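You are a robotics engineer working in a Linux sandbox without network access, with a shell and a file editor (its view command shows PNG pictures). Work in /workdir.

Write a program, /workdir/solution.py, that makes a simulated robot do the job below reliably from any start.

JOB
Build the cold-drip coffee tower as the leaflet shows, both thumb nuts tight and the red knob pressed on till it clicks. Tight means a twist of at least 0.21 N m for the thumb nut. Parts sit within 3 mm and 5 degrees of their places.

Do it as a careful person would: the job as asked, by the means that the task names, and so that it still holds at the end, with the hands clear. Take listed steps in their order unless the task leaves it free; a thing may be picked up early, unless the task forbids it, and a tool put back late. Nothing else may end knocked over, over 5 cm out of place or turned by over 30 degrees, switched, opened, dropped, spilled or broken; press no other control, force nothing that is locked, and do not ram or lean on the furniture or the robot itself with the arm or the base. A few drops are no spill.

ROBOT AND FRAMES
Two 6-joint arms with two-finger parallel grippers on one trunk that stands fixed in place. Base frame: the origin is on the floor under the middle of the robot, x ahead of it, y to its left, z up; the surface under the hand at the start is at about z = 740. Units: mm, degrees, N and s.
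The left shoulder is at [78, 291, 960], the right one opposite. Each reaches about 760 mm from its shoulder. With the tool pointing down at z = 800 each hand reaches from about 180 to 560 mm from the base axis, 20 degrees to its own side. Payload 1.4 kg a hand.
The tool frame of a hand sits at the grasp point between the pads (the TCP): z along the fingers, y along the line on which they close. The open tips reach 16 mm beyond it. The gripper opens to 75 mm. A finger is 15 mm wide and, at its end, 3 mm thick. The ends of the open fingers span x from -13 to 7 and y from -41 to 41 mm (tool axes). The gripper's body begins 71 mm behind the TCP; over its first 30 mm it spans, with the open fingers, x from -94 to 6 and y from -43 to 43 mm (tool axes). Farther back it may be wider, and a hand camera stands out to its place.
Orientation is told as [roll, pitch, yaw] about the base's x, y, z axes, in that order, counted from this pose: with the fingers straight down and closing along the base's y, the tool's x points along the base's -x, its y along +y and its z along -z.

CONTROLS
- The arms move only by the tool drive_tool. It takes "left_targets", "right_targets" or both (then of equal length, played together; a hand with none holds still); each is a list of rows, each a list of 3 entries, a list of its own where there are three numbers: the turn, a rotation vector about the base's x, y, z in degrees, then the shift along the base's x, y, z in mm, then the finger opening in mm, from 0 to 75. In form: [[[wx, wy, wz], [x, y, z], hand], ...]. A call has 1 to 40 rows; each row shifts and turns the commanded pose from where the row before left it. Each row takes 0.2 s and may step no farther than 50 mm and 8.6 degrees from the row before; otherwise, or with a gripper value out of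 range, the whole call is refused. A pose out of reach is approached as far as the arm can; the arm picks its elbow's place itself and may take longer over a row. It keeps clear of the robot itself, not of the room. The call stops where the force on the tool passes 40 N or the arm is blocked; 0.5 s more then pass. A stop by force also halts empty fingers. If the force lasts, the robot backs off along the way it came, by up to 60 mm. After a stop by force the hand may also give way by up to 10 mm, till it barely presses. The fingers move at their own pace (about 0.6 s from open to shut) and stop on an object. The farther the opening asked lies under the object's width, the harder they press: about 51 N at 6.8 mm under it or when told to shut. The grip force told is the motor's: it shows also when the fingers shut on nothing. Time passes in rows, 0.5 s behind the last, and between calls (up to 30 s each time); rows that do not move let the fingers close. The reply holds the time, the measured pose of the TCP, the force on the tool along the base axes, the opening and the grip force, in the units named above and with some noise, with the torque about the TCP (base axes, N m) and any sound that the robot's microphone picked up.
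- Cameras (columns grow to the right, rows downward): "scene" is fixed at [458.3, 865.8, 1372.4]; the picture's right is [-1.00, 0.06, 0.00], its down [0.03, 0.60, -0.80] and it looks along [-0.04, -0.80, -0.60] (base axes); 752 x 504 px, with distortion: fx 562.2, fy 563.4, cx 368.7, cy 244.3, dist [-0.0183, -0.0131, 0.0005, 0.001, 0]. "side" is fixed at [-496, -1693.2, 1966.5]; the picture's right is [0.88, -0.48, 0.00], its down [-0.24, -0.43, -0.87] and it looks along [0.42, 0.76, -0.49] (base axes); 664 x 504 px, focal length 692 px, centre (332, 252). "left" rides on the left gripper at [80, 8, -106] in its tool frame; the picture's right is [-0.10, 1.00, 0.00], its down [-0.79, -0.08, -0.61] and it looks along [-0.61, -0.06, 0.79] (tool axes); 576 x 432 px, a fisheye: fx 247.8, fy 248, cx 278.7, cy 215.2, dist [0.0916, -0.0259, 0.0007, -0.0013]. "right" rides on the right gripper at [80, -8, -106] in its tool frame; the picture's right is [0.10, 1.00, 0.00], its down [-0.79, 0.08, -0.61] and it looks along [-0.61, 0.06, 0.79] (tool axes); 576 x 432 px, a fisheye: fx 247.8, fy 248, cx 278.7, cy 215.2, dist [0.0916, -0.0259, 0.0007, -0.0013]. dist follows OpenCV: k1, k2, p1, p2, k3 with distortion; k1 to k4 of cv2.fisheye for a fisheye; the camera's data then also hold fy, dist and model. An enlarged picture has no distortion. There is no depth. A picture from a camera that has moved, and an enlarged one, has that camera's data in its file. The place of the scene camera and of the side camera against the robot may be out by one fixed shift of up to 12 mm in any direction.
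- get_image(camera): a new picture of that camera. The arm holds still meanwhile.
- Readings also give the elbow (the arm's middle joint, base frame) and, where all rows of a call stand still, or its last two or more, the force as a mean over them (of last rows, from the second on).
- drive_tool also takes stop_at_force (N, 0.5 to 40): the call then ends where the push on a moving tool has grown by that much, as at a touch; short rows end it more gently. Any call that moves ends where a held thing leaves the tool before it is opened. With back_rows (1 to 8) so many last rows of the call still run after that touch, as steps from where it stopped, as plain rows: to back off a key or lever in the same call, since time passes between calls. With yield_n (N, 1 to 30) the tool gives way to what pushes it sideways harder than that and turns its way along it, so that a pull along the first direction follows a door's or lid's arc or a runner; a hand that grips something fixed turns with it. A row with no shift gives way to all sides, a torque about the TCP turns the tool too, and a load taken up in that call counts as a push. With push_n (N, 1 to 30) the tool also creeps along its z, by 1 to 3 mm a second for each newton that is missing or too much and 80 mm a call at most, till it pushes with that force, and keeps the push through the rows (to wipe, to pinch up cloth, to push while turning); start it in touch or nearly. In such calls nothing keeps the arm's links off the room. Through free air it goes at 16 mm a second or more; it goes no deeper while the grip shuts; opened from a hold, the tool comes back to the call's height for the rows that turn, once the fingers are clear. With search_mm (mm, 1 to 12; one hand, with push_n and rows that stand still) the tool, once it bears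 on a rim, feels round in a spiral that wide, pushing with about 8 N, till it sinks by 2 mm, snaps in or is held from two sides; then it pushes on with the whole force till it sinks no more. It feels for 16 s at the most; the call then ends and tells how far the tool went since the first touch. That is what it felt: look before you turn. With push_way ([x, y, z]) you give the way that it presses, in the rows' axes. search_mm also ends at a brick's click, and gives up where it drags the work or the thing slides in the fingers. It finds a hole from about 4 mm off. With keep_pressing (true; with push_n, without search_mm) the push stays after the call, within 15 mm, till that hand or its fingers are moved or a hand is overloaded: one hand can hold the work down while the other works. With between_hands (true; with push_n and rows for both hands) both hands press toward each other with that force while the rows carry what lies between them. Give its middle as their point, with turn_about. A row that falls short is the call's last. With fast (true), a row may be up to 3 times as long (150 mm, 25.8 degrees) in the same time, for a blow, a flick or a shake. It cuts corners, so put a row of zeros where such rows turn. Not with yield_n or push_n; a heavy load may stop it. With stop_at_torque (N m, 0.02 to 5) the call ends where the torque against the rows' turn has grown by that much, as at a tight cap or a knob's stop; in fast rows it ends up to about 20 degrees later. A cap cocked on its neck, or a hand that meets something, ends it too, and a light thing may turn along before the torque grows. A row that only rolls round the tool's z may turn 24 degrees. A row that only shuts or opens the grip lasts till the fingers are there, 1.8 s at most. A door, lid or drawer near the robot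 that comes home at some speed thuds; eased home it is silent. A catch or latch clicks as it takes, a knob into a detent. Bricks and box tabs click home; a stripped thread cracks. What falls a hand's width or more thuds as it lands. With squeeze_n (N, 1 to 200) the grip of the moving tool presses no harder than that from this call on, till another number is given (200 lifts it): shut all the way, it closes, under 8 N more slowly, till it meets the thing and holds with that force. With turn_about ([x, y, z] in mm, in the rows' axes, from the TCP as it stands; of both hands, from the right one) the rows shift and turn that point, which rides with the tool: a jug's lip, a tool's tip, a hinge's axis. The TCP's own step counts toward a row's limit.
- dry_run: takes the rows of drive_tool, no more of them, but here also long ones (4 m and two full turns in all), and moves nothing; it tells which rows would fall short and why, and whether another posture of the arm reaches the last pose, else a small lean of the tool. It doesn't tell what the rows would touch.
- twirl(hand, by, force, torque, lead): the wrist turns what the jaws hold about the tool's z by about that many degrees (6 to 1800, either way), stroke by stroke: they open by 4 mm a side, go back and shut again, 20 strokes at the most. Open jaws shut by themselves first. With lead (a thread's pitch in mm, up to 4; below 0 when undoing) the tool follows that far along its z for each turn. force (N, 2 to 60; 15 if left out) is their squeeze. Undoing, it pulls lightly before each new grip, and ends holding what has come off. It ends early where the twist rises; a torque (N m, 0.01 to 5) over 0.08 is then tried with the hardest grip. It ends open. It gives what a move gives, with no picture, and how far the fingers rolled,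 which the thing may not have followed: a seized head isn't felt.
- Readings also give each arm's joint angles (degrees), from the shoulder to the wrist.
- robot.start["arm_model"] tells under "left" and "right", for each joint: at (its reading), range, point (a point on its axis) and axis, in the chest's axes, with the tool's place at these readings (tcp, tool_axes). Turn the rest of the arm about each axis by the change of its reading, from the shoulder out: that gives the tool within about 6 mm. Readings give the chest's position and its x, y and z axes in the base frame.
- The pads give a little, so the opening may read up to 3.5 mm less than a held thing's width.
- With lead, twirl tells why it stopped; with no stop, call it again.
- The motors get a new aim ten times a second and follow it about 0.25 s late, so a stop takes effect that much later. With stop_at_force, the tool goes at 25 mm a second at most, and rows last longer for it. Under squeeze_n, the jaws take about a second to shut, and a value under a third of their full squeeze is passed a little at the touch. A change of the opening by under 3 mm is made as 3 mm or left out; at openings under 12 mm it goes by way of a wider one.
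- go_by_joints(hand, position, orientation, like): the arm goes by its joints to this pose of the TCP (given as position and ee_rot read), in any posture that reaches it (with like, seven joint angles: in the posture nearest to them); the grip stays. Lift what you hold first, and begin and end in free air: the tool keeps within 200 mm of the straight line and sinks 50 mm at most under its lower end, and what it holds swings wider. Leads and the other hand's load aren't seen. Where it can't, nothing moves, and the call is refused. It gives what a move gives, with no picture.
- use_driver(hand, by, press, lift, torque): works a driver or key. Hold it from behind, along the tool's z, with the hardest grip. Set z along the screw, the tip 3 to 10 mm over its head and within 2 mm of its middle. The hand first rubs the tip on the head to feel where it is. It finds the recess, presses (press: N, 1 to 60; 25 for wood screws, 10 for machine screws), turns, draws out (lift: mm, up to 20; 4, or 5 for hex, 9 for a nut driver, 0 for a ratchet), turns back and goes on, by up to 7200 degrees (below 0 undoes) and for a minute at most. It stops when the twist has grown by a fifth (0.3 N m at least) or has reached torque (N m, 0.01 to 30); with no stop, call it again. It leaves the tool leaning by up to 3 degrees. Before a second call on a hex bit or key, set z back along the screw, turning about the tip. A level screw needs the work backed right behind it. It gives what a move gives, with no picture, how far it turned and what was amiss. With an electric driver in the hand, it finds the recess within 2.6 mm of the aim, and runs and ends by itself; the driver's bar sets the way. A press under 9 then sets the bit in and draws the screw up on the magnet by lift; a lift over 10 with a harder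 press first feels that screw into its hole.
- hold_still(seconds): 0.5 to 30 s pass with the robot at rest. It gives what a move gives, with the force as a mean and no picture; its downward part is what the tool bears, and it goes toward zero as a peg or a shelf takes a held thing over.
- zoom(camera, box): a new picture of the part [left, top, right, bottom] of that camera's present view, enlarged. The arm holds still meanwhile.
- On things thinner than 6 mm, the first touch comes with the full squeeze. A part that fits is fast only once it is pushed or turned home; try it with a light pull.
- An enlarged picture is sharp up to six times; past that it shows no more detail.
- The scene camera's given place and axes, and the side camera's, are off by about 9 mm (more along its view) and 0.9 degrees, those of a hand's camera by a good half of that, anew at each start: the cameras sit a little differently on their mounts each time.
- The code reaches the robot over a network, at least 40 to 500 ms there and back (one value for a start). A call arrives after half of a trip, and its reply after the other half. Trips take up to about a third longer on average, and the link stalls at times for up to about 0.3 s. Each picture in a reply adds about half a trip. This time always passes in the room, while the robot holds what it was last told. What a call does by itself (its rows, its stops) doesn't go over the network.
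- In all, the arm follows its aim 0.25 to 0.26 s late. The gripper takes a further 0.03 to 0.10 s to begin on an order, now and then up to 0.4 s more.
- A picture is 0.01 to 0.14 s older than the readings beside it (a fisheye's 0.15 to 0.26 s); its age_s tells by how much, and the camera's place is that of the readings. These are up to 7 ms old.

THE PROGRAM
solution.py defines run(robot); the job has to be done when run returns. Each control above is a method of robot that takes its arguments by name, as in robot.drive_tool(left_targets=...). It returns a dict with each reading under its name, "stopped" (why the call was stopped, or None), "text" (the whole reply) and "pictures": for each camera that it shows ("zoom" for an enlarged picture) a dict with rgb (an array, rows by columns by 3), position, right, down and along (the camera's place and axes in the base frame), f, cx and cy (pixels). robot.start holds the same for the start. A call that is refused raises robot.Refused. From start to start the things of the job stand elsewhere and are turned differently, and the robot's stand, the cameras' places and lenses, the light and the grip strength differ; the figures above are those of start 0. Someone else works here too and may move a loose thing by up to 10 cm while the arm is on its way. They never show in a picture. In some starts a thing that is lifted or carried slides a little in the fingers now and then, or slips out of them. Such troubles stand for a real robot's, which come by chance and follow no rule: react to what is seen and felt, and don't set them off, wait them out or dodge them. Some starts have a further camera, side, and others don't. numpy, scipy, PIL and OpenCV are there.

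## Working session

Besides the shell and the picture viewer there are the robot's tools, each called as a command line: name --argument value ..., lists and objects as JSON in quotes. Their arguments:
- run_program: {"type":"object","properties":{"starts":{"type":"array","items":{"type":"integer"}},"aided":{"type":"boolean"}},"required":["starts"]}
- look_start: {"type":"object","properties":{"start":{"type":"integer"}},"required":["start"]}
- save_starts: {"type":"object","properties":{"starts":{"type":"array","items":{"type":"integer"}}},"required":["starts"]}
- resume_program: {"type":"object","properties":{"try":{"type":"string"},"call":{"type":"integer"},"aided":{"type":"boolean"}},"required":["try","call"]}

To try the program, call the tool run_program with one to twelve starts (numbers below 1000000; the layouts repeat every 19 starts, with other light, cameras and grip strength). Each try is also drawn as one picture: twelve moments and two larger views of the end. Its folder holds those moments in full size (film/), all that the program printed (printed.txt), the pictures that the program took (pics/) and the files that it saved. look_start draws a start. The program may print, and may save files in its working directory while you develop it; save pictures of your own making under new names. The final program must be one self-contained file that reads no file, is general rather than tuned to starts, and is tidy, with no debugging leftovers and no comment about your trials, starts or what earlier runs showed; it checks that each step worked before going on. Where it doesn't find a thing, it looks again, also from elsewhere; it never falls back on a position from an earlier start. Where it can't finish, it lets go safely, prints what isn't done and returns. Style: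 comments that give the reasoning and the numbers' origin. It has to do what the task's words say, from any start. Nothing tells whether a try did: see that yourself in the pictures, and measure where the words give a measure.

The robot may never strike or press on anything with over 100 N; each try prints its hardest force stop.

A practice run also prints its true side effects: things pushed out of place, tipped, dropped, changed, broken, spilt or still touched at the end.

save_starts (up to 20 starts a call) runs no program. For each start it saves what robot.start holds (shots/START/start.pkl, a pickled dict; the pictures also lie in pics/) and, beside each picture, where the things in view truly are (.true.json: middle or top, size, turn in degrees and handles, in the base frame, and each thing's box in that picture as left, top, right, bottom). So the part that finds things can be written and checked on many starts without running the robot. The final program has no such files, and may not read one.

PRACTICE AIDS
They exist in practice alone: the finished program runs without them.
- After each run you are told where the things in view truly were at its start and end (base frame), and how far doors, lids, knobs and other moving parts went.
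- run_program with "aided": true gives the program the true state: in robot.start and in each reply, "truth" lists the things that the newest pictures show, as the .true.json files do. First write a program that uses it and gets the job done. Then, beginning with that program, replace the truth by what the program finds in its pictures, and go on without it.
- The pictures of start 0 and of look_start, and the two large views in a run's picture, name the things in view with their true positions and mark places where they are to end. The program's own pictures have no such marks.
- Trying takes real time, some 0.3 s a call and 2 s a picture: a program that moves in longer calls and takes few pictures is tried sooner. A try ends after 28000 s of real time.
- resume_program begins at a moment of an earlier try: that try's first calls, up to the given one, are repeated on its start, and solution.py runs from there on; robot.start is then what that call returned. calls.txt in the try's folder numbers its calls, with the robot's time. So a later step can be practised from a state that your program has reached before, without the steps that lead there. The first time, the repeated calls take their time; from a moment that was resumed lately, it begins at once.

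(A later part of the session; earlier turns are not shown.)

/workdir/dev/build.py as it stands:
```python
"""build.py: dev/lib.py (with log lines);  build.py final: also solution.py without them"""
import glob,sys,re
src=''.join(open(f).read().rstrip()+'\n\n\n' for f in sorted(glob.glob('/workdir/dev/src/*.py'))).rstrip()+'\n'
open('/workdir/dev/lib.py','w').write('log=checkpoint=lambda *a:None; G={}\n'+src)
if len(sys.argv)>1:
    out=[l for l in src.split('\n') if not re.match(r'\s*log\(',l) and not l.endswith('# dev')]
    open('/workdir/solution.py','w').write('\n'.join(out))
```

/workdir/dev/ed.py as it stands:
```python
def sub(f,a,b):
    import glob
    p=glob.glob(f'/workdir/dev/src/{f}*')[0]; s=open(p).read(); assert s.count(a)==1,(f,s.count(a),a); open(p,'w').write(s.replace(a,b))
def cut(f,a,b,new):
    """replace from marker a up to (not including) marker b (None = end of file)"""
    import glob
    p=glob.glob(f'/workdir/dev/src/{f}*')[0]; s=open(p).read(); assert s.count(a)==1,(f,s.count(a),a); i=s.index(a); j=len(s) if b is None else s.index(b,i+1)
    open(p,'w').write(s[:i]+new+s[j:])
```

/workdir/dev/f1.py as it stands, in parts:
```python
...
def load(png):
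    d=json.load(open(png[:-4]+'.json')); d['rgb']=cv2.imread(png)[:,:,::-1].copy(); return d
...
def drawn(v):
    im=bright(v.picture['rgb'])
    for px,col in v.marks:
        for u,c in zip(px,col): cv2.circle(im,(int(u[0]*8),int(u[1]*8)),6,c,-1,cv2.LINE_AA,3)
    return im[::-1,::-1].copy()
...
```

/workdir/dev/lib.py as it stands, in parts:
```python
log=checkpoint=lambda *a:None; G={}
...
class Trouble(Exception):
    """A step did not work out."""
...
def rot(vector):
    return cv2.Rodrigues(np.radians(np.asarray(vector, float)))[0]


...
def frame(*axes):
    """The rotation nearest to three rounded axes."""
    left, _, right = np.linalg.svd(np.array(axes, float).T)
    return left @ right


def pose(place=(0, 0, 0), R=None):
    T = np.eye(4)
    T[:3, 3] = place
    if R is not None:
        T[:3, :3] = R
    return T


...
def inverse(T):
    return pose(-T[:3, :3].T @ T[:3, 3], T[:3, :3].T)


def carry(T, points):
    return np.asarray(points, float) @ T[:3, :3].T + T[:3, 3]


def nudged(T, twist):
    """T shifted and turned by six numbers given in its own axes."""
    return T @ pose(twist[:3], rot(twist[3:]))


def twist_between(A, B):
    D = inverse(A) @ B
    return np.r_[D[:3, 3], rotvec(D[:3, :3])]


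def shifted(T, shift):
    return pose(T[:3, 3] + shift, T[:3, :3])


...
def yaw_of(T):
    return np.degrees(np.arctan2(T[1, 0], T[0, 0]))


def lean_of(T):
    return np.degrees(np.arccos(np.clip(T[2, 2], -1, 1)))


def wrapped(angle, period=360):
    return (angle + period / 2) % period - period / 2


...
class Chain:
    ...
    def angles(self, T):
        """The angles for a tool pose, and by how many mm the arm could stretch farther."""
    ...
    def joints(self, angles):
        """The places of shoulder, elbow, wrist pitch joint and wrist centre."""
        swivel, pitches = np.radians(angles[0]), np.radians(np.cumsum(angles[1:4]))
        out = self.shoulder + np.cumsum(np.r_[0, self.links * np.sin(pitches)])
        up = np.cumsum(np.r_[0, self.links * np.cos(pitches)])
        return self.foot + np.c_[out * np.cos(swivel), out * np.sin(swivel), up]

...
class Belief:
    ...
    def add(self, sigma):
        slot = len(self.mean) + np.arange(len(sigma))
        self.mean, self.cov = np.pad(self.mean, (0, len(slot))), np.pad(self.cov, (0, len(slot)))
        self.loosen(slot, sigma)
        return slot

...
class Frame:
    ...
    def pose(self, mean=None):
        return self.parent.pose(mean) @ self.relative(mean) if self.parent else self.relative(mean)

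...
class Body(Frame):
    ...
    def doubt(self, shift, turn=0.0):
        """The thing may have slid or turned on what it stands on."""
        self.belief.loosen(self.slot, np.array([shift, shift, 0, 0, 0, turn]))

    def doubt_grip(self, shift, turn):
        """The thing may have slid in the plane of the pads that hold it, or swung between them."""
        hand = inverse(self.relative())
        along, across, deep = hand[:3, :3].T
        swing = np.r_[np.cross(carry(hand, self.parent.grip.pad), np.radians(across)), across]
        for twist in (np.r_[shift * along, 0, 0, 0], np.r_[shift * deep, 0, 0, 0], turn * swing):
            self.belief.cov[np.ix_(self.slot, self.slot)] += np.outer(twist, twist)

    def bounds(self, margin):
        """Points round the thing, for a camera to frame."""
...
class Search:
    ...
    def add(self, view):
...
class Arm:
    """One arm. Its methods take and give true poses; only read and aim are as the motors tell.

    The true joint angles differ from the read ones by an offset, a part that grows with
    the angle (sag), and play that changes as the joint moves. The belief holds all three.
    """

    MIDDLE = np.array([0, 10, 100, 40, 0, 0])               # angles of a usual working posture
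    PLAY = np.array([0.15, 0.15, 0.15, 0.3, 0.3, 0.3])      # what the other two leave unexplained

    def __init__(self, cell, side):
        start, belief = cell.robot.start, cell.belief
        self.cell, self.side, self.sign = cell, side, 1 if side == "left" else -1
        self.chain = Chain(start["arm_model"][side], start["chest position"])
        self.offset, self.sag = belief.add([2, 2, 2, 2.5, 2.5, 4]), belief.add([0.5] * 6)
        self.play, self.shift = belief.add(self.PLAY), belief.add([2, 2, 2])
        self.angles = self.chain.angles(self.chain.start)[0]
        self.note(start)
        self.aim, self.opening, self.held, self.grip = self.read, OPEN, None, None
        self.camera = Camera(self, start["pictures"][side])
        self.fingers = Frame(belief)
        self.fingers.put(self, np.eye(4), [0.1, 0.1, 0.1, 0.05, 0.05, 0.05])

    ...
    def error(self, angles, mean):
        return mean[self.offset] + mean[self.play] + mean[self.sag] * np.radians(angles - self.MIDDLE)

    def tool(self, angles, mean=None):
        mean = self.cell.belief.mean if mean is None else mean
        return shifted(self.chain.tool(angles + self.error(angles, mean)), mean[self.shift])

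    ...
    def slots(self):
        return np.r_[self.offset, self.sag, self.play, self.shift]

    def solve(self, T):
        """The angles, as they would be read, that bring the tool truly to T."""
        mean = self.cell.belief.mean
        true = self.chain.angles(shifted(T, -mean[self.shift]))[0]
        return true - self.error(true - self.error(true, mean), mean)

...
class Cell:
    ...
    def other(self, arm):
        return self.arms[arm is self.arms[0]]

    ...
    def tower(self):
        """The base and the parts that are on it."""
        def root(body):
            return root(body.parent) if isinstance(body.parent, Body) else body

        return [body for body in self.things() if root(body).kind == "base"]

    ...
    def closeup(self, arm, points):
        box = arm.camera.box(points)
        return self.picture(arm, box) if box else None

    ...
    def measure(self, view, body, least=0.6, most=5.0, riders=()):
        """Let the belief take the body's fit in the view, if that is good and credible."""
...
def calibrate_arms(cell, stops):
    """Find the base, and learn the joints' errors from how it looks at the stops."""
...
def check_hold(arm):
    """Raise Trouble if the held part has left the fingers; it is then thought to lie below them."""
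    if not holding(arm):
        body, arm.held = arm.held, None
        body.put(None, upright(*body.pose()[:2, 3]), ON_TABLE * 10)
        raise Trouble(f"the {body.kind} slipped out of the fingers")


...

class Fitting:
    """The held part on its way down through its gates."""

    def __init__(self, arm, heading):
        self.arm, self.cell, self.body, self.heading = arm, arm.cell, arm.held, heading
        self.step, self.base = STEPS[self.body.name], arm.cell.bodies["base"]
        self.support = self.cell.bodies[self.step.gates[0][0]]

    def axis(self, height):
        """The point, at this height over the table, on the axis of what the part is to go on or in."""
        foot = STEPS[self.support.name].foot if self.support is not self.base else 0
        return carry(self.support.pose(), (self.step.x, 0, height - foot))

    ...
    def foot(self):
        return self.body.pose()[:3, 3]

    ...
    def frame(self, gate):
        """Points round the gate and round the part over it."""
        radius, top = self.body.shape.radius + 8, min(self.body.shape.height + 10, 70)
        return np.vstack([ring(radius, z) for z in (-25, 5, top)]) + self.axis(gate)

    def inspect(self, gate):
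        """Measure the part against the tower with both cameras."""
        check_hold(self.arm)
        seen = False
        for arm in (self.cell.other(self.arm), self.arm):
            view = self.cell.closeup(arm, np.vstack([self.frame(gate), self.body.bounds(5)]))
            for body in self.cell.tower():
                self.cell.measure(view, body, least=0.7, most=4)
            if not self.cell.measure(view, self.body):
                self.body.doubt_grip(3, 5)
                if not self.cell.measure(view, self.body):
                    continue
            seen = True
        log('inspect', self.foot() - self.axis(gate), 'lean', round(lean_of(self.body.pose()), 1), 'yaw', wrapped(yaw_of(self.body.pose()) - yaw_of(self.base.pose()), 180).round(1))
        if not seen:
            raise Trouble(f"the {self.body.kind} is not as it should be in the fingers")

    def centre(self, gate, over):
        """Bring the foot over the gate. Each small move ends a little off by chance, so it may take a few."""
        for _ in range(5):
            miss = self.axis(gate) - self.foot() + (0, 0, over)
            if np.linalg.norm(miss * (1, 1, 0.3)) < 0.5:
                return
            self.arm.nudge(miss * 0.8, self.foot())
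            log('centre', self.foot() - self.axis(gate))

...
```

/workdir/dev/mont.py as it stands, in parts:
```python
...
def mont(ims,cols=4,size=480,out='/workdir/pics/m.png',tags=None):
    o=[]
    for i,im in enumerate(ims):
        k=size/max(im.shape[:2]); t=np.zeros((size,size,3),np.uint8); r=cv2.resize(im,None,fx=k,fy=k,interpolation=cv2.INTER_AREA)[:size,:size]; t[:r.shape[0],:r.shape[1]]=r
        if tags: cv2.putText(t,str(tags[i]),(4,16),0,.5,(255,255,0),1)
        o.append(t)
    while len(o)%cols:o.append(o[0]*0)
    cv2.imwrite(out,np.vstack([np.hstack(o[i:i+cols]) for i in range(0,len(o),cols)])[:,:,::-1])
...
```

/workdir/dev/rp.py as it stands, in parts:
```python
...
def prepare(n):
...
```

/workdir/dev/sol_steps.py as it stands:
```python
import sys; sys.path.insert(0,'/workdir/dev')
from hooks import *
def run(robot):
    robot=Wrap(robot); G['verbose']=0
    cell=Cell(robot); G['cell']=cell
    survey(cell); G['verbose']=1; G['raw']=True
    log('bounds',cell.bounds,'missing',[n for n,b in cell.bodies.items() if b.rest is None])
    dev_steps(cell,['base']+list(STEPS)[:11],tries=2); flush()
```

```bash
cd /workdir; cat > dev/m4.py <<'E'
import sys,glob; sys.path.insert(0,'/workdir/dev')
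from hooks import *
from scipy.optimize import least_squares
def torques(ch,a):
    """lever-like gravity features per joint (in units of 300 mm of hand lever)"""
    sh,el,pi,wr=ch.joints(a); T=ch.tool(a); com=carry(T,(-35,0,-110)); Rz=rot((0,0,a[0])); ay=Rz[:,1]; R=Rz@rot((0,a[1:4].sum(),0))
    masses=[((sh+el)/2,1.0,1),((el+pi)/2,0.9,2),((pi+wr)/2,0.4,3),(wr,0.35,4),(com,1.0,5)]
    ax=[None,(sh,ay),(el,ay),(pi,ay),(wr,R[:,0]),(wr,T[:3,2])]
    return np.array([0]+[sum(m*np.cross(p-ax[j][0],(0,0,-1))@ax[j][1] for p,m,k in masses if k>=j) for j in range(1,6)])/300
MID=Arm.MIDDLE
def run(data,ch,cam,base,model,play=(0.15,0.15,0.15,0.3,0.3,0.3)):
    A=np.array([d['angles'] for d in data]); tq=np.array([torques(ch,a) for a in A])
    F={'lin':np.radians(A-MID),'tq':tq,'sgn':np.tanh(tq*30),'sin2':np.sin(2*np.radians(A)),'cos2':np.cos(2*np.radians(A)),'sin':np.sin(np.radians(A)),'cos':np.cos(np.radians(A))}
    F['dir']=np.sign(np.diff(A,axis=0,prepend=A[:1]))
    feats=[F[k] for k in model if k in F]; ng=6+6+6+6*len(feats)+(9 if 'geo' in model else 0)
    def tool(a,x):
        if 'geo' not in model: return ch.tool(a)
        g=x[-9:]; old=ch.links.copy(); ch.links=old+g[:3]; T=ch.tool(a); ch.links=old
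        return shifted(T,rot((0,0,a[0]))@(g[3],g[4],0))
    def pred(i,x,e=np.zeros(6)):
        a=A[i]+x[:6]+e+sum(f[i]*x[18+6*k:24+6*k] for k,f in enumerate(feats))
        w=x[12:18]*(np.ones(6) if 'tilt' in model else np.array([1,1,1,0,0,0]))
        return inverse(nudged(pose(ch.foot),w)@pose(-ch.foot)@tool(a,x)@nudged(cam,x[6:12]))@base
    sig=np.r_[[4]*6,.7,.7,.7,.2,.2,.2,8,8,5,1,1,1,[3]*(6*len(feats)),[2]*(9 if 'geo' in model else 0)]; x=np.zeros(ng)
    for it in range(4):
        H=np.diag(1/sig**2); g=-x/sig**2; res=[]; chi=0; Js=[]
        for i,d in enumerate(data):
            P=pred(i,x); r=twist_between(P,d['seen']); J=np.array([twist_between(P,pred(i,x+.01*e))*100 for e in np.eye(ng)]).T
            K=np.array([twist_between(P,pred(i,x,.01*e))*100 for e in np.eye(6)]).T
            C=np.linalg.inv(d['info']+1e-4*np.eye(6))*4+K@np.diag(np.square(play))@K.T+np.diag([.5,.5,.3,0,0,.2])**2; W=np.linalg.inv(C); c=r@W@r; w=1/(1+c/20)
            H+=w*J.T@W@J; g+=w*J.T@W@r; res.append(c); Js.append((r,P,np.diag(np.square(play))@K.T@W@r))
        x+=np.linalg.solve(H,g)
    # error at a point 150 mm before the camera
    err=[np.linalg.norm(carry(d['seen']@inverse(P),(0,0,170))-(0,0,170)) for d,(r,P,e) in zip(data,Js)]
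    return x,np.array(res),np.array(err),np.array([e for r,P,e in Js]),A,np.sqrt(np.diag(np.linalg.inv(H)))
if __name__=='__main__':
  for f in sorted(glob.glob('/workdir/runs/017*/cal.pkl')):
    c=pickle.load(open(f,'rb'))
    for side,(ch,cam,rest) in c['arms'].items():
        data=[d for d in c['data'] if d['side']==side]; print(f[-18:],side,len(data))
        for model in sys.argv[1:]:
            x,res,err,e,A,sd=run(data,ch,cam,c['base'],model.split(','))
            print(f'   {model:18s} chi med {np.median(res):.1f} 90% {np.percentile(res,90):.1f} err med {np.median(err):.1f} 90% {np.percentile(err,90):.1f}',x[18:].round(1) if len(x)<=30 else '',x[15:18].round(1) if 'tilt' in model else '')
E
python3 dev/m4.py none lin tq lin,tilt tq,tilt tq,sgn,tilt lin,tq,dir,tilt tq,tilt,geo
```

```text
017_start0/cal.pkl left 45
   none               chi med 3.5 90% 7.3 err med 2.2 90% 3.5 [] 
   lin                chi med 2.9 90% 6.0 err med 2.2 90% 3.7 [ 0.2 -0.1  0.1 -0.   0.2 -0.1] 
   tq                 chi med 2.8 90% 6.6 err med 1.9 90% 3.9 [ 0.  -0.1  0.9  0.8  0.6 -0. ] 
   lin,tilt           chi med 0.9 90% 1.9 err med 1.2 90% 1.9 [-0.   0.3  0.1 -0.1 -0.3 -0. ] [ 0.1 -1.2  0. ]
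   tq,tilt            chi med 0.9 90% 1.8 err med 1.1 90% 1.6 [0.  0.1 0.2 1.3 2.4 0. ] [ 0.1 -1.2  0. ]
   tq,sgn,tilt        chi med 0.9 90% 1.7 err med 1.1 90% 1.6 [0.  0.1 0.1 0.7 1.2 0.  0.  0.2 0.2 0.3 0.2 0.4] [ 0.1 -1.2  0. ]
   lin,tq,dir,tilt    chi med 0.6 90% 1.8 err med 0.9 90% 1.7  [ 0.1 -1.2  0. ]
   tq,tilt,geo        chi med 1.0 90% 1.6 err med 1.2 90% 1.6  [ 0.1 -1.2  0. ]
017_start0/cal.pkl right 45
   none               chi med 4.6 90% 8.1 err med 2.9 90% 4.3 [] 
   lin                chi med 4.1 90% 7.1 err med 2.8 90% 3.9 [ 0.  -0.1 -0.6 -0.6 -0.1 -0. ] 
   tq                 chi med 3.1 90% 6.7 err med 2.0 90% 3.8 [ 0.   0.2  1.5  0.4  0.4 -0.2] 
   lin,tilt           chi med 0.9 90% 3.0 err med 1.6 90% 2.3 [-0.2  0.3 -0.  -0.2 -0.4 -0.1] [-0.1 -1.3 -0. ]
   tq,tilt            chi med 1.1 90% 2.9 err med 1.4 90% 2.1 [0.  0.2 0.4 0.6 2.2 0. ] [-0.  -1.3 -0. ]
   tq,sgn,tilt        chi med 1.1 90% 2.8 err med 1.4 90% 2.1 [ 0.   0.2  0.4  0.8  0.5  0.   0.   0.1 -0.2 -0.   0.2  0.6] [-0.  -1.3 -0. ]
   lin,tq,dir,tilt    chi med 0.7 90% 2.5 err med 1.2 90% 2.1  [-0.  -1.3 -0. ]
   tq,tilt,geo        chi med 1.0 90% 2.1 err med 1.3 90% 2.0  [-0.1 -1.2 -0.1]
17_start10/cal.pkl left 40
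   none               chi med 1.5 90% 3.2 err med 1.5 90% 2.3 [] 
   lin                chi med 1.5 90% 3.2 err med 1.7 90% 2.3 [ 0.1  0.3  0.  -0.1 -0.2 -0. ] 
   tq                 chi med 1.4 90% 3.4 err med 1.4 90% 2.5 [ 0.   0.1  0.3  0.5  1.4 -0.1] 
   lin,tilt           chi med 1.1 90% 2.7 err med 1.3 90% 2.1 [ 0.1  0.4  0.1 -0.1 -0.4  0. ] [-0.  -0.5  0. ]
   tq,tilt            chi med 1.1 90% 2.7 err med 1.2 90% 2.2 [ 0.   0.1  0.2  0.7  2.5 -0. ] [-0.  -0.5  0. ]
   tq,sgn,tilt        chi med 1.1 90% 2.7 err med 1.2 90% 2.1 [ 0.   0.1  0.2  0.6  1.4  0.   0.  -0.1 -0.   0.1  0.2  0.1] [-0.  -0.5  0. ]
   lin,tq,dir,tilt    chi med 1.0 90% 2.2 err med 1.1 90% 2.0  [-0.  -0.5  0. ]
   tq,tilt,geo        chi med 1.0 90% 2.4 err med 1.1 90% 2.2  [-0.  -0.5  0. ]
17_start10/cal.pkl right 45
   none               chi med 8.3 90% 14.1 err med 3.2 90% 5.1 [] 
   lin                chi med 7.2 90% 12.6 err med 2.8 90% 4.5 [ 0.5  0.2 -0.7 -0.9 -0.   0.1] 
   tq                 chi med 6.9 90% 11.2 err med 2.8 90% 3.9 [ 0.   0.2  1.5  1.5  0.8 -0.1] 
   lin,tilt           chi med 1.1 90% 2.7 err med 1.3 90% 2.1 [ 0.   0.4  0.  -0.2 -0.4 -0.1] [ 0.3 -2.2  0. ]
   tq,tilt            chi med 1.1 90% 2.5 err med 1.2 90% 1.8 [0.  0.1 0.3 0.8 2.8 0.1] [ 0.4 -2.1  0. ]
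   tq,sgn,tilt        chi med 1.1 90% 2.5 err med 1.2 90% 1.6 [0.  0.1 0.2 0.7 0.7 0.  0.  0.4 0.  0.2 0.2 0.4] [ 0.4 -2.2  0. ]
   lin,tq,dir,tilt    chi med 1.0 90% 2.3 err med 1.1 90% 1.8  [ 0.4 -2.2  0. ]
   tq,tilt,geo        chi med 1.1 90% 2.5 err med 1.1 90% 1.8  [ 0.3 -2.1  0. ]
017_start3/cal.pkl left 45
   none               chi med 1.9 90% 4.0 err med 2.0 90% 2.7 [] 
   lin                chi med 1.6 90% 3.8 err med 1.9 90% 2.7 [-0.2 -0.2 -0.2 -0.4 -0.3 -0.1] 
   tq                 chi med 1.7 90% 4.1 err med 1.8 90% 2.6 [0.  0.1 0.3 1.1 2.3 0.1] 
   lin,tilt           chi med 1.3 90% 3.3 err med 1.4 90% 2.3 [-0.2  0.  -0.3 -0.4 -0.4 -0.1] [ 0.3 -0.3  0. ]
   tq,tilt            chi med 1.5 90% 3.3 err med 1.5 90% 2.3 [0.  0.1 0.1 1.1 2.5 0. ] [ 0.3 -0.3  0. ]
   tq,sgn,tilt        chi med 1.5 90% 3.4 err med 1.5 90% 2.3 [ 0.   0.1  0.1  1.1  1.1  0.   0.  -0.3  0.2  0.   0.2  0.6] [ 0.3 -0.3  0. ]
   lin,tq,dir,tilt    chi med 1.0 90% 2.1 err med 1.1 90% 1.9  [ 0.2 -0.3  0. ]
   tq,tilt,geo        chi med 1.3 90% 2.8 err med 1.4 90% 2.2  [ 0.3 -0.3  0. ]
017_start3/cal.pkl right 45
   none               chi med 1.4 90% 3.9 err med 1.8 90% 2.3 [] 
   lin                chi med 1.3 90% 2.9 err med 1.5 90% 2.0 [ 0.1 -0.2 -0.5 -0.5 -0.4 -0. ] 
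   tq                 chi med 1.3 90% 2.5 err med 1.3 90% 1.8 [ 0.   0.1  0.9  0.4  2.6 -0. ] 
   lin,tilt           chi med 1.0 90% 1.7 err med 1.1 90% 1.8 [ 0.   0.1 -0.1 -0.3 -0.5 -0. ] [-0.2 -0.6  0. ]
   tq,tilt            chi med 0.9 90% 1.6 err med 1.1 90% 1.9 [ 0.   0.1  0.4  0.6  3.  -0.1] [-0.1 -0.6  0. ]
   tq,sgn,tilt        chi med 0.8 90% 1.6 err med 1.1 90% 1.8 [ 0.   0.1  0.4  0.2  1.3 -0.   0.  -0.  -0.3  0.1  0.2 -1.1] [-0.1 -0.6  0. ]
   lin,tq,dir,tilt    chi med 0.6 90% 1.6 err med 0.9 90% 1.8  [-0.1 -0.6  0. ]
   tq,tilt,geo        chi med 0.8 90% 1.7 err med 1.0 90% 1.8  [-0.1 -0.6  0. ]
```

```bash
cd /workdir; cat > /tmp/a.py <<'E'
import sys; sys.path.insert(0,'/workdir/dev')
from m4 import *
for f in sorted(glob.glob('/workdir/runs/017*/cal.pkl')):
    c=pickle.load(open(f,'rb'))
    for side,(ch,cam,rest) in c['arms'].items():
        data=[d for d in c['data'] if d['side']==side]
        x,res,err,e,A,sd=run(data,ch,cam,c['base'],['lin','tilt'])
        print(x[:6].round(1),x[6:12].round(1),x[12:18].round(1),'play',e.std(0).round(2))
print(sd[:18].round(2))
E
python3 /tmp/a.py
```

```text
[ 0.3  0.7  0.6 -1.1  1.   2.3] [-0.2  0.4 -1.1  0.2 -0.1 -0. ] [-3.8 -0.5  0.9  0.1 -1.2  0. ] play [0.08 0.03 0.03 0.12 0.07 0.08]
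[-0.6  0.9 -0.1 -0.1 -3.2  4.5] [-0.1  0.8 -0.2  0.1 -0.   0. ] [-3.6 -7.6 -1.9 -0.1 -1.3 -0. ] play [0.07 0.04 0.03 0.08 0.08 0.06]
[ 0.6 -0.1  0.4 -4.3  1.4 -0.4] [ 0.3  0.4 -0.7  0.   0.  -0.1] [-18.    0.2   1.6  -0.   -0.5   0. ] play [0.07 0.04 0.04 0.09 0.09 0.08]
[0.6 1.4 0.4 2.4 1.7 2.5] [ 0.6  0.5 -1.3  0.2  0.  -0.1] [10.7 -0.7 -3.7  0.3 -2.2  0. ] play [0.07 0.03 0.03 0.08 0.09 0.06]
[ 0.1 -0.4  0.6  1.5  0.3  0.3] [ 0.1  0.6 -1.   0.1  0.  -0. ] [ 7.  -1.  -2.7  0.3 -0.3  0. ] play [0.08 0.06 0.04 0.09 0.08 0.11]
[ 0.3  0.1 -0.2 -1.2  0.5 -2. ] [-0.5  0.1 -0.2  0.1 -0.1 -0. ] [-7.2  2.6 -1.5 -0.2 -0.6  0. ] play [0.06 0.05 0.03 0.08 0.07 0.07]
[0.98 0.23 0.27 0.31 0.1  0.2  0.43 0.53 0.4  0.11 0.12 0.15 0.78 0.71 1.33 0.09 0.14 0.97]
```

```bash
cd /workdir; python3 - <<'E'
import sys; sys.path.insert(0,'dev')
from ed import *
sub('50','''    The true joint angles differ from the read ones by an offset, a part that grows with
    the angle (sag), and play that changes as the joint moves. The belief holds all three.
''','''    The true joint angles differ from the read ones by an offset, a part that grows with
    the angle (sag), and play that changes as the joint moves; and the arm's foot sits
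    shifted and leaning. The belief holds all four.
''')
sub('50','''    PLAY = np.array([0.15, 0.15, 0.15, 0.3, 0.3, 0.3])      # what the other two leave unexplained
''','''    SAG = np.array([0, 0.25, 0, -0.25, -0.4, 0])            # degrees per radian that gravity adds, as measured
    PLAY = np.array([0.15, 0.15, 0.15, 0.3, 0.3, 0.3])      # what the other errors leave unexplained
''')
sub('50','''belief.add([2, 2, 2, 2.5, 2.5, 4]), belief.add([0.5] * 6)
        self.play, self.shift = belief.add(self.PLAY), belief.add([2, 2, 2])
''','''belief.add([1.5, 1.5, 1.5, 2.5, 2.5, 4]), belief.add([0.25] * 6)
        self.play, self.mount = belief.add(self.PLAY), belief.add([9, 4, 2.5, 0.4, 1.2])
''')
sub('50','''mean[self.sag] * np.radians(angles - self.MIDDLE)
''','''(self.SAG + mean[self.sag]) * np.radians(angles - self.MIDDLE)

    def footing(self, mean):
        """Where the mount's errors carry the arm as a whole."""
        return nudged(pose(self.chain.foot), np.r_[mean[self.mount], 0]) @ pose(-self.chain.foot)
''')
sub('50','return shifted(self.chain.tool(angles + self.error(angles, mean)), mean[self.shift])','return self.footing(mean) @ self.chain.tool(angles + self.error(angles, mean))')
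sub('50','self.play, self.shift]','self.play, self.mount]')
sub('50','self.chain.angles(shifted(T, -mean[self.shift]))[0]','self.chain.angles(inverse(self.footing(mean)) @ T)[0]')
cut('80','    def inspect(self, gate):','    def centre','''    def inspect(self, gate):
        """Measure the part against the tower with both cameras."""
        check_hold(self.arm)
        seen = False
        for arm in (self.cell.other(self.arm), self.arm):
            view = self.cell.closeup(arm, np.vstack([self.frame(gate), self.body.bounds(5)]))
            if measure_tower(self.cell, view):
                if self.support is not self.base:
                    self.cell.measure(view, self.support, most=4)
                if not self.cell.measure(view, self.body, least=0.55):
                    self.body.doubt_grip(3, 5)
                    if not self.cell.measure(view, self.body, least=0.55):
                        continue
                seen = True
        log('inspect', self.foot() - self.axis(gate), 'lean', round(lean_of(self.body.pose()), 1), 'yaw', wrapped(yaw_of(self.body.pose()) - yaw_of(self.base.pose()), 180).round(1))
        if not seen:
            raise Trouble(f"the {self.body.kind} is not as it should be in the fingers")

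''')
sub('80','''class Fitting:''','''def measure_tower(cell, view):
    """Fit the tower as one piece; if that fails, allow that it has been shoved."""
    base = cell.bodies["base"]
    parts = [body for body in cell.tower() if body is not base]
    for shift in (0, 4):
        base.doubt(shift, shift / 2)
        if cell.measure(view, base, riders=parts):
            return True
    return False


class Fitting:''')
E
python3 dev/build.py; cp dev/sol_steps.py solution.py; cat dev/rp.py | head -40; cp -r dev/lay0.pkl /tmp/; timeout 550 python3 dev/rp.py 0 3 10 12 1 2>&1 | cut -c1-330
```

```text
"""replay recorded surveys"""
import sys; sys.path.insert(0,'/workdir/dev')
from hooks import *; import glob,hooks
G['save']=False
class R: pass
def setup(n,run=None):
    r=R(); r.start=pickle.load(open(f'/workdir/shots/{n}/start.pkl','rb')); cell=Cell(r); G['cell']=cell
    ds=[pickle.load(open(f,'rb')) for f in sorted(glob.glob(f'/workdir/runs/01[24]_start{n}/v/*.pkl'))]
    A={a.side:a for a in cell.arms}
    def view(d):
        a=A[d['camera']]; reads={A[k]:x[1] for k,x in d['arms'].items()}; reads[a]=camera_pose(d['picture'])@inverse(a.camera.rest)
        v=View(a.camera,d['picture'],reads); v.d=d; return v
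    truth={}
    for d in ds:
        for t in d['truth']: truth[tuple(t['centre'])]=t
    return cell,[view(d) for d in ds if d['camera'] in A],list(truth.values())
def prepare(n):
    cell,views,truth=setup(n)
    if views[0].d['tag'] is None:
        for v in views[:4]: v.d['tag']='fingers'
    for v in views:
        if v.d['tag']=='fingers':
            a=v.camera.parent; cell.recall(v.reads); a.fingers.shape=fingers_shape(v.d['arms'][a.side][2]); cell.measure(v,a.fingers,least=.7)
    sv=[v for v in views if v.d['tag']!='fingers']
    stops=[]
    for v in sv:
        if v.lens.dist is not None: stops.append([v])
        else: stops[-1].append(v)
    return cell,[s for s in stops if len(s)==3],truth
if __name__=='__main__':
    os.chdir('/tmp/mock'); out=f'log{os.getpid()}'; os.makedirs(out,exist_ok=True); os.chdir(out); G['verbose']=0
    for n in map(int,sys.argv[1:]):
        log('=====',n); cell,stops,truth=prepare(n); calibrate_arms(cell,stops); t=time.time(); find_all(cell,stops)
        log('%.1fs'%(time.time()-t),np.round(cell.bounds),truth_errors(cell,truth))
        pickle.dump({n:b.pose() for n,b in cell.bodies.items() if b.rest is not None},open(f'/workdir/dev/lay{n}.pkl','wb'))
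    print(open('log.txt').read())
Traceback (most recent call last):
  File "/workdir/dev/rp.py", line 33, in <module>
    log('=====',n); cell,stops,truth=prepare(n); calibrate_arms(cell,stops); t=time.time(); find_all(cell,stops)
                                                                                            ~~~~~~~~^^^^^^^^^^^^
  File "/workdir/dev/lib.py", line 1355, in find_all
    identify_rack(cell, search, views, allowed)
    ~~~~~~~~~~~~~^^^^^^^^^^^^^^^^^^^^^^^^^^^^^^
  File "/workdir/dev/lib.py", line 1326, in identify_rack
    raise Trouble("the rack with the spacers is not in sight")
lib.Trouble: the rack with the spacers is not in sight
```

```bash
cd /workdir; cat $(ls -td /tmp/mock/log*/ | head -1)/log.txt | sed -E 's/np\.(float|int)64//g' | cut -c1-330
```

```text
[0 t0 r0] ===== 0
[0 t0 r15] rack 609.5 238.5 294 [0.0, (0.9), (0.89), (0.91), (0.9)]
[0 t0 r19] 16.9s [ 156.  556. -452.  538.] shift[ -2.8 -14.4] turn-1.3 base:0.5 long 2:0.8 long 1:0.9 carafe:0.9 shelf 1:1.2 cup:1.7 mesh:0.9 short 2:0.5 short 1:1.0 disc:1.0 shelf 2:1.5 collar:1.3 nut 1:158.7 nut 2:1.9 reservoir:1.1 valve:0.7 lid:0.6
[0 t0 r19] ===== 3
[0 t0 r34] rack 555.5 253.5 276 [(0.81), (0.9), (0.87), (0.93), (0.82)]
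[0 t0 r39] 17.6s [ 212.  612. -563.  427.] shift[-9.5 -7.3] turn-0.6 base:2.4 long 2:2.7 long 1:2.7 carafe:3.7 shelf 1:2.8 cup:2.3 mesh:5.5 short 2:3.0 short 1:3.1 disc:4.8 shelf 2:2.2 collar:5.1 nut 1:1.1 nut 2:525.3 reservoir:4.8 valve:3.5 lid:6.5
[0 t0 r39] ===== 10
[0 t0 r53] rack 548.0 349.5 272 [(0.85), (0.82), (0.86), (0.94), (0.91)]
[0 t0 r58] 16.9s [ 208.  608. -413.  577.] shift[-6.9 -0.3] turn0.1 base:0.4 long 2:1.8 long 1:1.0 carafe:0.9 shelf 1:0.7 cup:0.9 mesh:2.4 short 2:0.9 short 1:0.4 disc:1.0 shelf 2:1.4 collar:1.2 nut 1:1.8 nut 2:181.7 reservoir:1.8 valve:1.0 lid:1.3
[0 t0 r58] ===== 12
[0 t0 r72] rack 549.5 273.0 278 [(0.7), (0.88), (0.86), (0.95), (0.9)]
[0 t0 r76] 16.0s [ 176.  576. -586.  404.] shift[  2.9 -13.7] turn-1.3 base:0.8 long 2:1.7 long 1:1.8 carafe:1.0 shelf 1:1.2 cup:1.3 mesh:3.5 short 2:2.0 short 1:0.8 disc:0.9 shelf 2:1.3 collar:2.2 nut 1:2.1 nut 2:340.0 reservoir:1.9 valve:1.5 lid:0.2
[0 t0 r76] ===== 1
[0 t0 r89] rack 345.5 301.5 70 [(0.54), (0.11), (0.24), (0.18), (0.19)]
[0 t0 r90] rack 443.0 186.0 270 [(0.15), (0.31), (0.35), (0.15), (0.14)]
[0 t0 r91] rack 335.0 -319.5 258 [(0.15), (0.33), (0.36), (0.24), (0.29)]
```

```bash
cd /workdir; python3 - <<'E'
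import sys; sys.path.insert(0,'dev')
from ed import *
sub('50','[1.5, 1.5, 1.5, 2.5, 2.5, 4]','[0.8, 1, 0.8, 2.5, 2.5, 3.5]')
E
python3 dev/build.py; cat > /tmp/a.py <<'E'
import sys; sys.path.insert(0,'/workdir/dev')
from rp import *; from f1 import drawn; from mont import mont
os.chdir('/tmp'); open('log.txt','w')
n=int(sys.argv[1]); cell,stops,truth=prepare(n); calibrate_arms(cell,stops); print([t['centre']+[t['yaw']] for t in truth if 'base' in t['name']],cell.bodies['base'].pose()[:3,3],yaw_of(cell.bodies['base'].pose()))
for a in cell.arms: print(cell.belief.mean[a.offset],cell.belief.mean[a.mount],cell.belief.mean[a.camera.slot])
print(open('log.txt').read()); mont([drawn(s[0]) for s in stops],cols=4,size=480)
E
python3 /tmp/a.py 1
```

```text
[[388.0, -67.0, 852.0, 94.0]] [376.27 -80.18 740.  ] 91.82037804701854
[-1.12  0.99 -0.16  3.57  0.93 -3.85] [ 8.36  4.71  0.31 -0.21 -0.99] [ -1.04   4.2  -10.    -0.34   0.07  -0.1 ]
[-0.65  0.15  0.23  4.52  0.34 -4.9 ] [-2.17 -3.59  0.42  0.21 -0.29] [-4.6  -2.52 -3.47  0.    0.17  0.13]
[0 t0 r1]   v 1 L fingers ok q0.99 s2.8 n190 d[-2.3  0.6 11.1] [-0.   0.2  0. ]
[0 t0 r1]   v 2 R fingers BAD q0.31 s3.3 n89 d[-10.1   0.4  -4.6] [-0.5 -0.1  0.5]
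[0 t0 r1]   v 3 L fingers ok q0.96 s0.5 n202 d[ 0.   0.  -0.1] [ 0.  -0.1  0.1]
[0 t0 r1]   v 4 R fingers ok q0.99 s1.6 n211 d[-3.8  4.6  1.4] [ 0.1 -0.  -0.1]
[0 t0 r2]   v 14 R base ok q0.82 s2.9 n490 d[-3.2  1.3 12.8] [-4.  -3.6 -2.1]
[0 t0 r2]   v 14 R base ok q0.85 s3.0 n490 d[ 0.5 -0.5  0.5] [ 0.  -0.1  0. ]
[0 t0 r2]   v 20 R base ok q0.83 s3.7 n461 d[ -3.3 -14.7  -1. ] [ 0.7  0.  -0.5]
[0 t0 r2]   v 11 L base ok q0.86 s1.6 n469 d[-1.9 -9.  -1. ] [-2.7 -0.8 -1. ]
[0 t0 r2]   v 5 L base ok q0.88 s3.1 n425 d[-10.3   2.3   4.3] [-0.2  0.9 -0.6]
[0 t0 r2]   v 8 R base ok q0.89 s1.3 n393 d[-1.6  0.5  0.3] [ 0.1  0.  -0.1]
[0 t0 r2]   v 17 L base ok q0.89 s3.4 n354 d[10.7  3.9 -8.5] [-0.6 -1.   0. ]
[0 t0 r2]   v 23 L base ok q0.79 s2.0 n468 d[ 1.5  0.5 -3.7] [-0.1 -0.4 -0.1]
[0 t0 r2]   v 26 R base ok q0.89 s2.5 n197 d[-7.1  1.2 -5.8] [0.2 0.9 0.1]
```

View /workdir/pics/m.png

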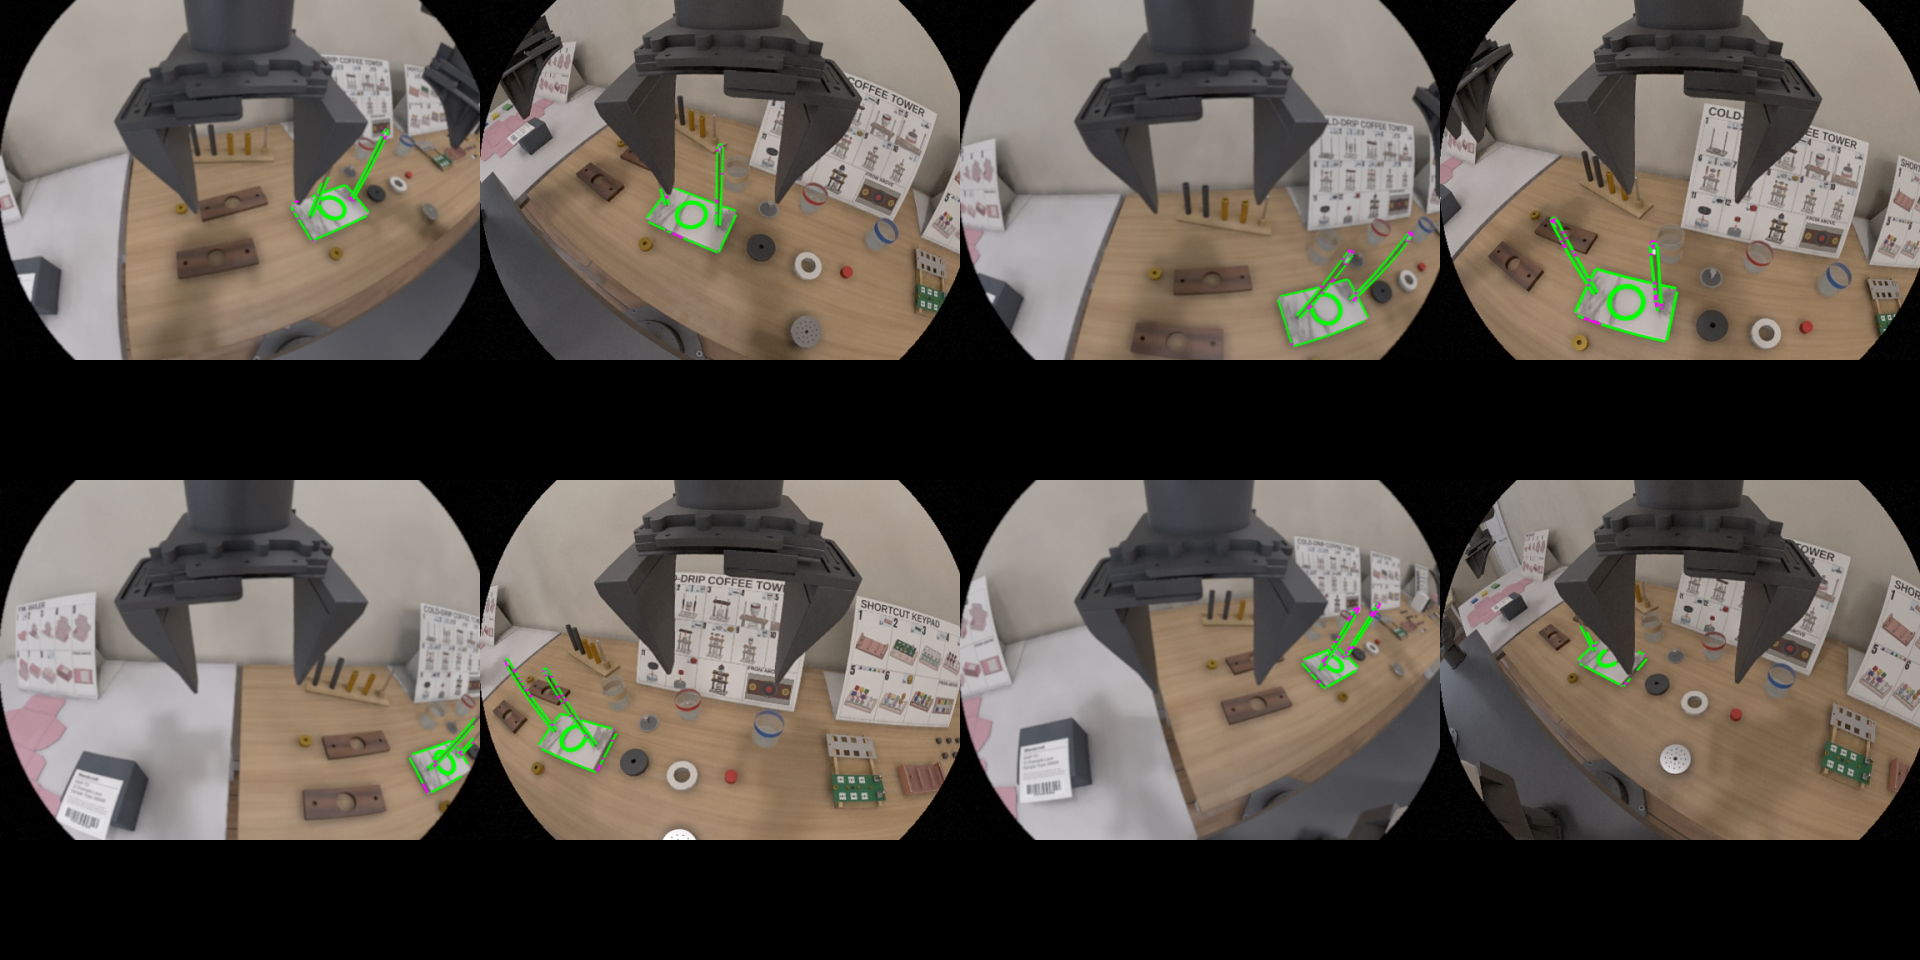

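run_program --starts '[0,10,3]' --aided true

```text
start 0: the program ran to its end; ended at 346 s after 213 calls; force stops 0; side effects: cd carafe is still touched; picture: runs/018_start0/film.png
truly, at the start (base frame, mm): dripper base middle [381.0, 41.0, 852.0], turned -92.0 degrees; long spacer middle [570.0, 311.0, 800.0], turned -67.0 degrees; short spacer middle [609.0, 219.0, 785.0], turned -67.0 degrees; walnut shelf middle [433.0, 332.0, 746.0], turned -93.0 degrees; long spacer middle [589.0, 265.0, 800.0], turned -67.0 degrees; short spacer middle [628.0, 173.0, 785.0], turned -67.0 degrees; walnut shelf middle [212.0, 304.0, 746.0], turned 80.0 degrees; coffee carafe middle [263.0, 16.0, 777.0], turned 3.0 degrees; filter cup middle [350.0, -361.0, 773.0], turned -100.0 degrees; mesh filter middle [255.0, -249.0, 754.0], turned -115.0 degrees; shower disc middle [488.0, -273.0, 748.0], turned -101.0 degrees; seat collar middle [476.0, -358.0, 748.0], turned -3.0 degrees; water reservoir middle [442.0, -139.0, 779.0], turned -32.0 degrees; valve rod middle [648.0, 127.0, 799.0], turned -67.0 degrees; reservoir lid middle [339.0, -104.0, 748.0], turned 123.0 degrees; thumb nut middle [660.0, 437.0, 747.0], turned 158.0 degrees
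truly, at the end (base frame, mm): dripper base middle [281.0, -14.0, 852.0], turned -86.0 degrees; long spacer middle [276.0, 49.0, 808.0], turned -155.0 degrees; short spacer middle [609.0, 219.0, 785.0], turned -67.0 degrees; walnut shelf middle [433.0, 332.0, 746.0], turned -93.0 degrees; long spacer middle [285.0, -75.0, 808.0], turned -130.0 degrees; short spacer middle [628.0, 173.0, 785.0], turned -67.0 degrees; walnut shelf middle [212.0, 304.0, 746.0], turned 80.0 degrees; coffee carafe middle [289.0, -9.0, 921.0], turned -71.0 degrees; filter cup middle [350.0, -361.0, 773.0], turned -100.0 degrees; mesh filter middle [255.0, -249.0, 754.0], turned -115.0 degrees; shower disc middle [488.0, -273.0, 748.0], turned -101.0 degrees; seat collar middle [476.0, -358.0, 748.0], turned -3.0 degrees; water reservoir middle [442.0, -139.0, 779.0], turned -32.0 degrees; valve rod middle [648.0, 127.0, 799.0], turned -67.0 degrees; reservoir lid middle [396.0, -228.0, 748.0], turned 93.0 degrees; thumb nut middle [660.0, 437.0, 747.0], turned 158.0 degrees

start 10: the program ran to its end; ended at 673 s after 392 calls; force stops 0; side effects: cd shower is still touched; picture: runs/018_start10/film.png
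truly, at the start (base frame, mm): dripper base middle [370.0, 101.0, 852.0], turned -78.0 degrees; long spacer middle [540.0, 449.0, 800.0], turned -90.0 degrees; short spacer middle [540.0, 349.0, 785.0], turned -90.0 degrees; walnut shelf middle [450.0, 339.0, 746.0], turned -84.0 degrees; long spacer middle [540.0, 399.0, 800.0], turned -90.0 degrees; short spacer middle [541.0, 299.0, 785.0], turned -90.0 degrees; walnut shelf middle [335.0, 333.0, 746.0], turned -115.0 degrees; coffee carafe middle [549.0, 39.0, 777.0], turned -107.0 degrees; filter cup middle [530.0, 177.0, 773.0], turned 0.0 degrees; mesh filter middle [367.0, -320.0, 754.0], turned 64.0 degrees; shower disc middle [324.0, -67.0, 748.0], turned -115.0 degrees; seat collar middle [475.0, -82.0, 748.0], turned -43.0 degrees; water reservoir middle [508.0, -237.0, 779.0], turned -83.0 degrees; valve rod middle [541.0, 249.0, 799.0], turned -90.0 degrees; reservoir lid middle [365.0, -213.0, 748.0], turned 52.0 degrees; thumb nut middle [467.0, 516.0, 747.0], turned -89.0 degrees
truly, at the end (base frame, mm): dripper base middle [279.0, -5.0, 852.0], turned -86.0 degrees; long spacer middle [283.0, -67.0, 808.0], turned -171.0 degrees; short spacer middle [284.0, -67.0, 905.0], turned -149.0 degrees; walnut shelf middle [450.0, 339.0, 746.0], turned -84.0 degrees; long spacer middle [274.0, 56.0, 808.0], turned 163.0 degrees; short spacer middle [274.0, 56.0, 905.0], turned -134.0 degrees; walnut shelf middle [278.0, -6.0, 864.0], turned 94.0 degrees; coffee carafe middle [279.0, -6.0, 795.0], turned -76.0 degrees; filter cup middle [278.0, -6.0, 877.0], turned -75.0 degrees; mesh filter middle [277.0, -7.0, 887.0], turned 139.0 degrees; shower disc middle [277.0, -7.0, 923.0], turned -101.0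 degrees; seat collar middle [475.0, -82.0, 748.0], turned -43.0 degrees; water reservoir middle [508.0, -237.0, 779.0], turned -83.0 degrees; valve rod middle [542.0, 249.0, 799.0], turned -90.0 degrees; reservoir lid middle [365.0, -213.0, 748.0], turned 52.0 degrees; thumb nut middle [467.0, 516.0, 747.0], turned -89.0 degrees

start 3: the program ran to its end; ended at 252 s after 162 calls; force stops 0; side effects: cd long0 is still touched; picture: runs/018_start3/film.png
truly, at the start (base frame, mm): dripper base middle [457.0, -13.0, 852.0], turned -141.0 degrees; long spacer middle [539.0, 344.0, 800.0], turned -85.0 degrees; short spacer middle [548.0, 244.0, 785.0], turned -85.0 degrees; walnut shelf middle [429.0, 205.0, 746.0], turned -89.0 degrees; long spacer middle [543.0, 294.0, 800.0], turned -85.0 degrees; short spacer middle [553.0, 194.0, 785.0], turned -85.0 degrees; walnut shelf middle [329.0, 180.0, 746.0], turned -78.0 degrees; coffee carafe middle [661.0, -37.0, 777.0], turned 98.0 degrees; filter cup middle [286.0, -162.0, 773.0], turned 16.0 degrees; mesh filter middle [410.0, -328.0, 754.0], turned 124.0 degrees; shower disc middle [446.0, -227.0, 748.0], turned -89.0 degrees; seat collar middle [497.0, -477.0, 748.0], turned 137.0 degrees; water reservoir middle [505.0, -371.0, 779.0], turned -70.0 degrees; valve rod middle [557.0, 144.0, 799.0], turned -85.0 degrees; reservoir lid middle [336.0, -427.0, 748.0], turned -134.0 degrees; thumb nut middle [283.0, 19.0, 747.0], turned -13.0 degrees
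truly, at the end (base frame, mm): dripper base middle [287.0, -5.0, 852.0], turned -87.0 degrees; long spacer middle [280.0, -72.0, 1017.0], turned -144.0 degrees; short spacer middle [548.0, 244.0, 785.0], turned -85.0 degrees; walnut shelf middle [429.0, 205.0, 746.0], turned -89.0 degrees; long spacer middle [283.0, 57.0, 808.0], turned -174.0 degrees; short spacer middle [553.0, 194.0, 785.0], turned -85.0 degrees; walnut shelf middle [329.0, 180.0, 746.0], turned -78.0 degrees; coffee carafe middle [661.0, -37.0, 777.0], turned 98.0 degrees; filter cup middle [286.0, -162.0, 773.0], turned 16.0 degrees; mesh filter middle [410.0, -328.0, 754.0], turned 124.0 degrees; shower disc middle [446.0, -227.0, 748.0], turned -89.0 degrees; seat collar middle [497.0, -477.0, 748.0], turned 137.0 degrees; water reservoir middle [505.0, -371.0, 779.0], turned -70.0 degrees; valve rod middle [557.0, 144.0, 799.0], turned -85.0 degrees; reservoir lid middle [336.0, -427.0, 748.0], turned -134.0 degrees; thumb nut middle [478.0, -140.0, 747.0], turned -58.0 degrees
```

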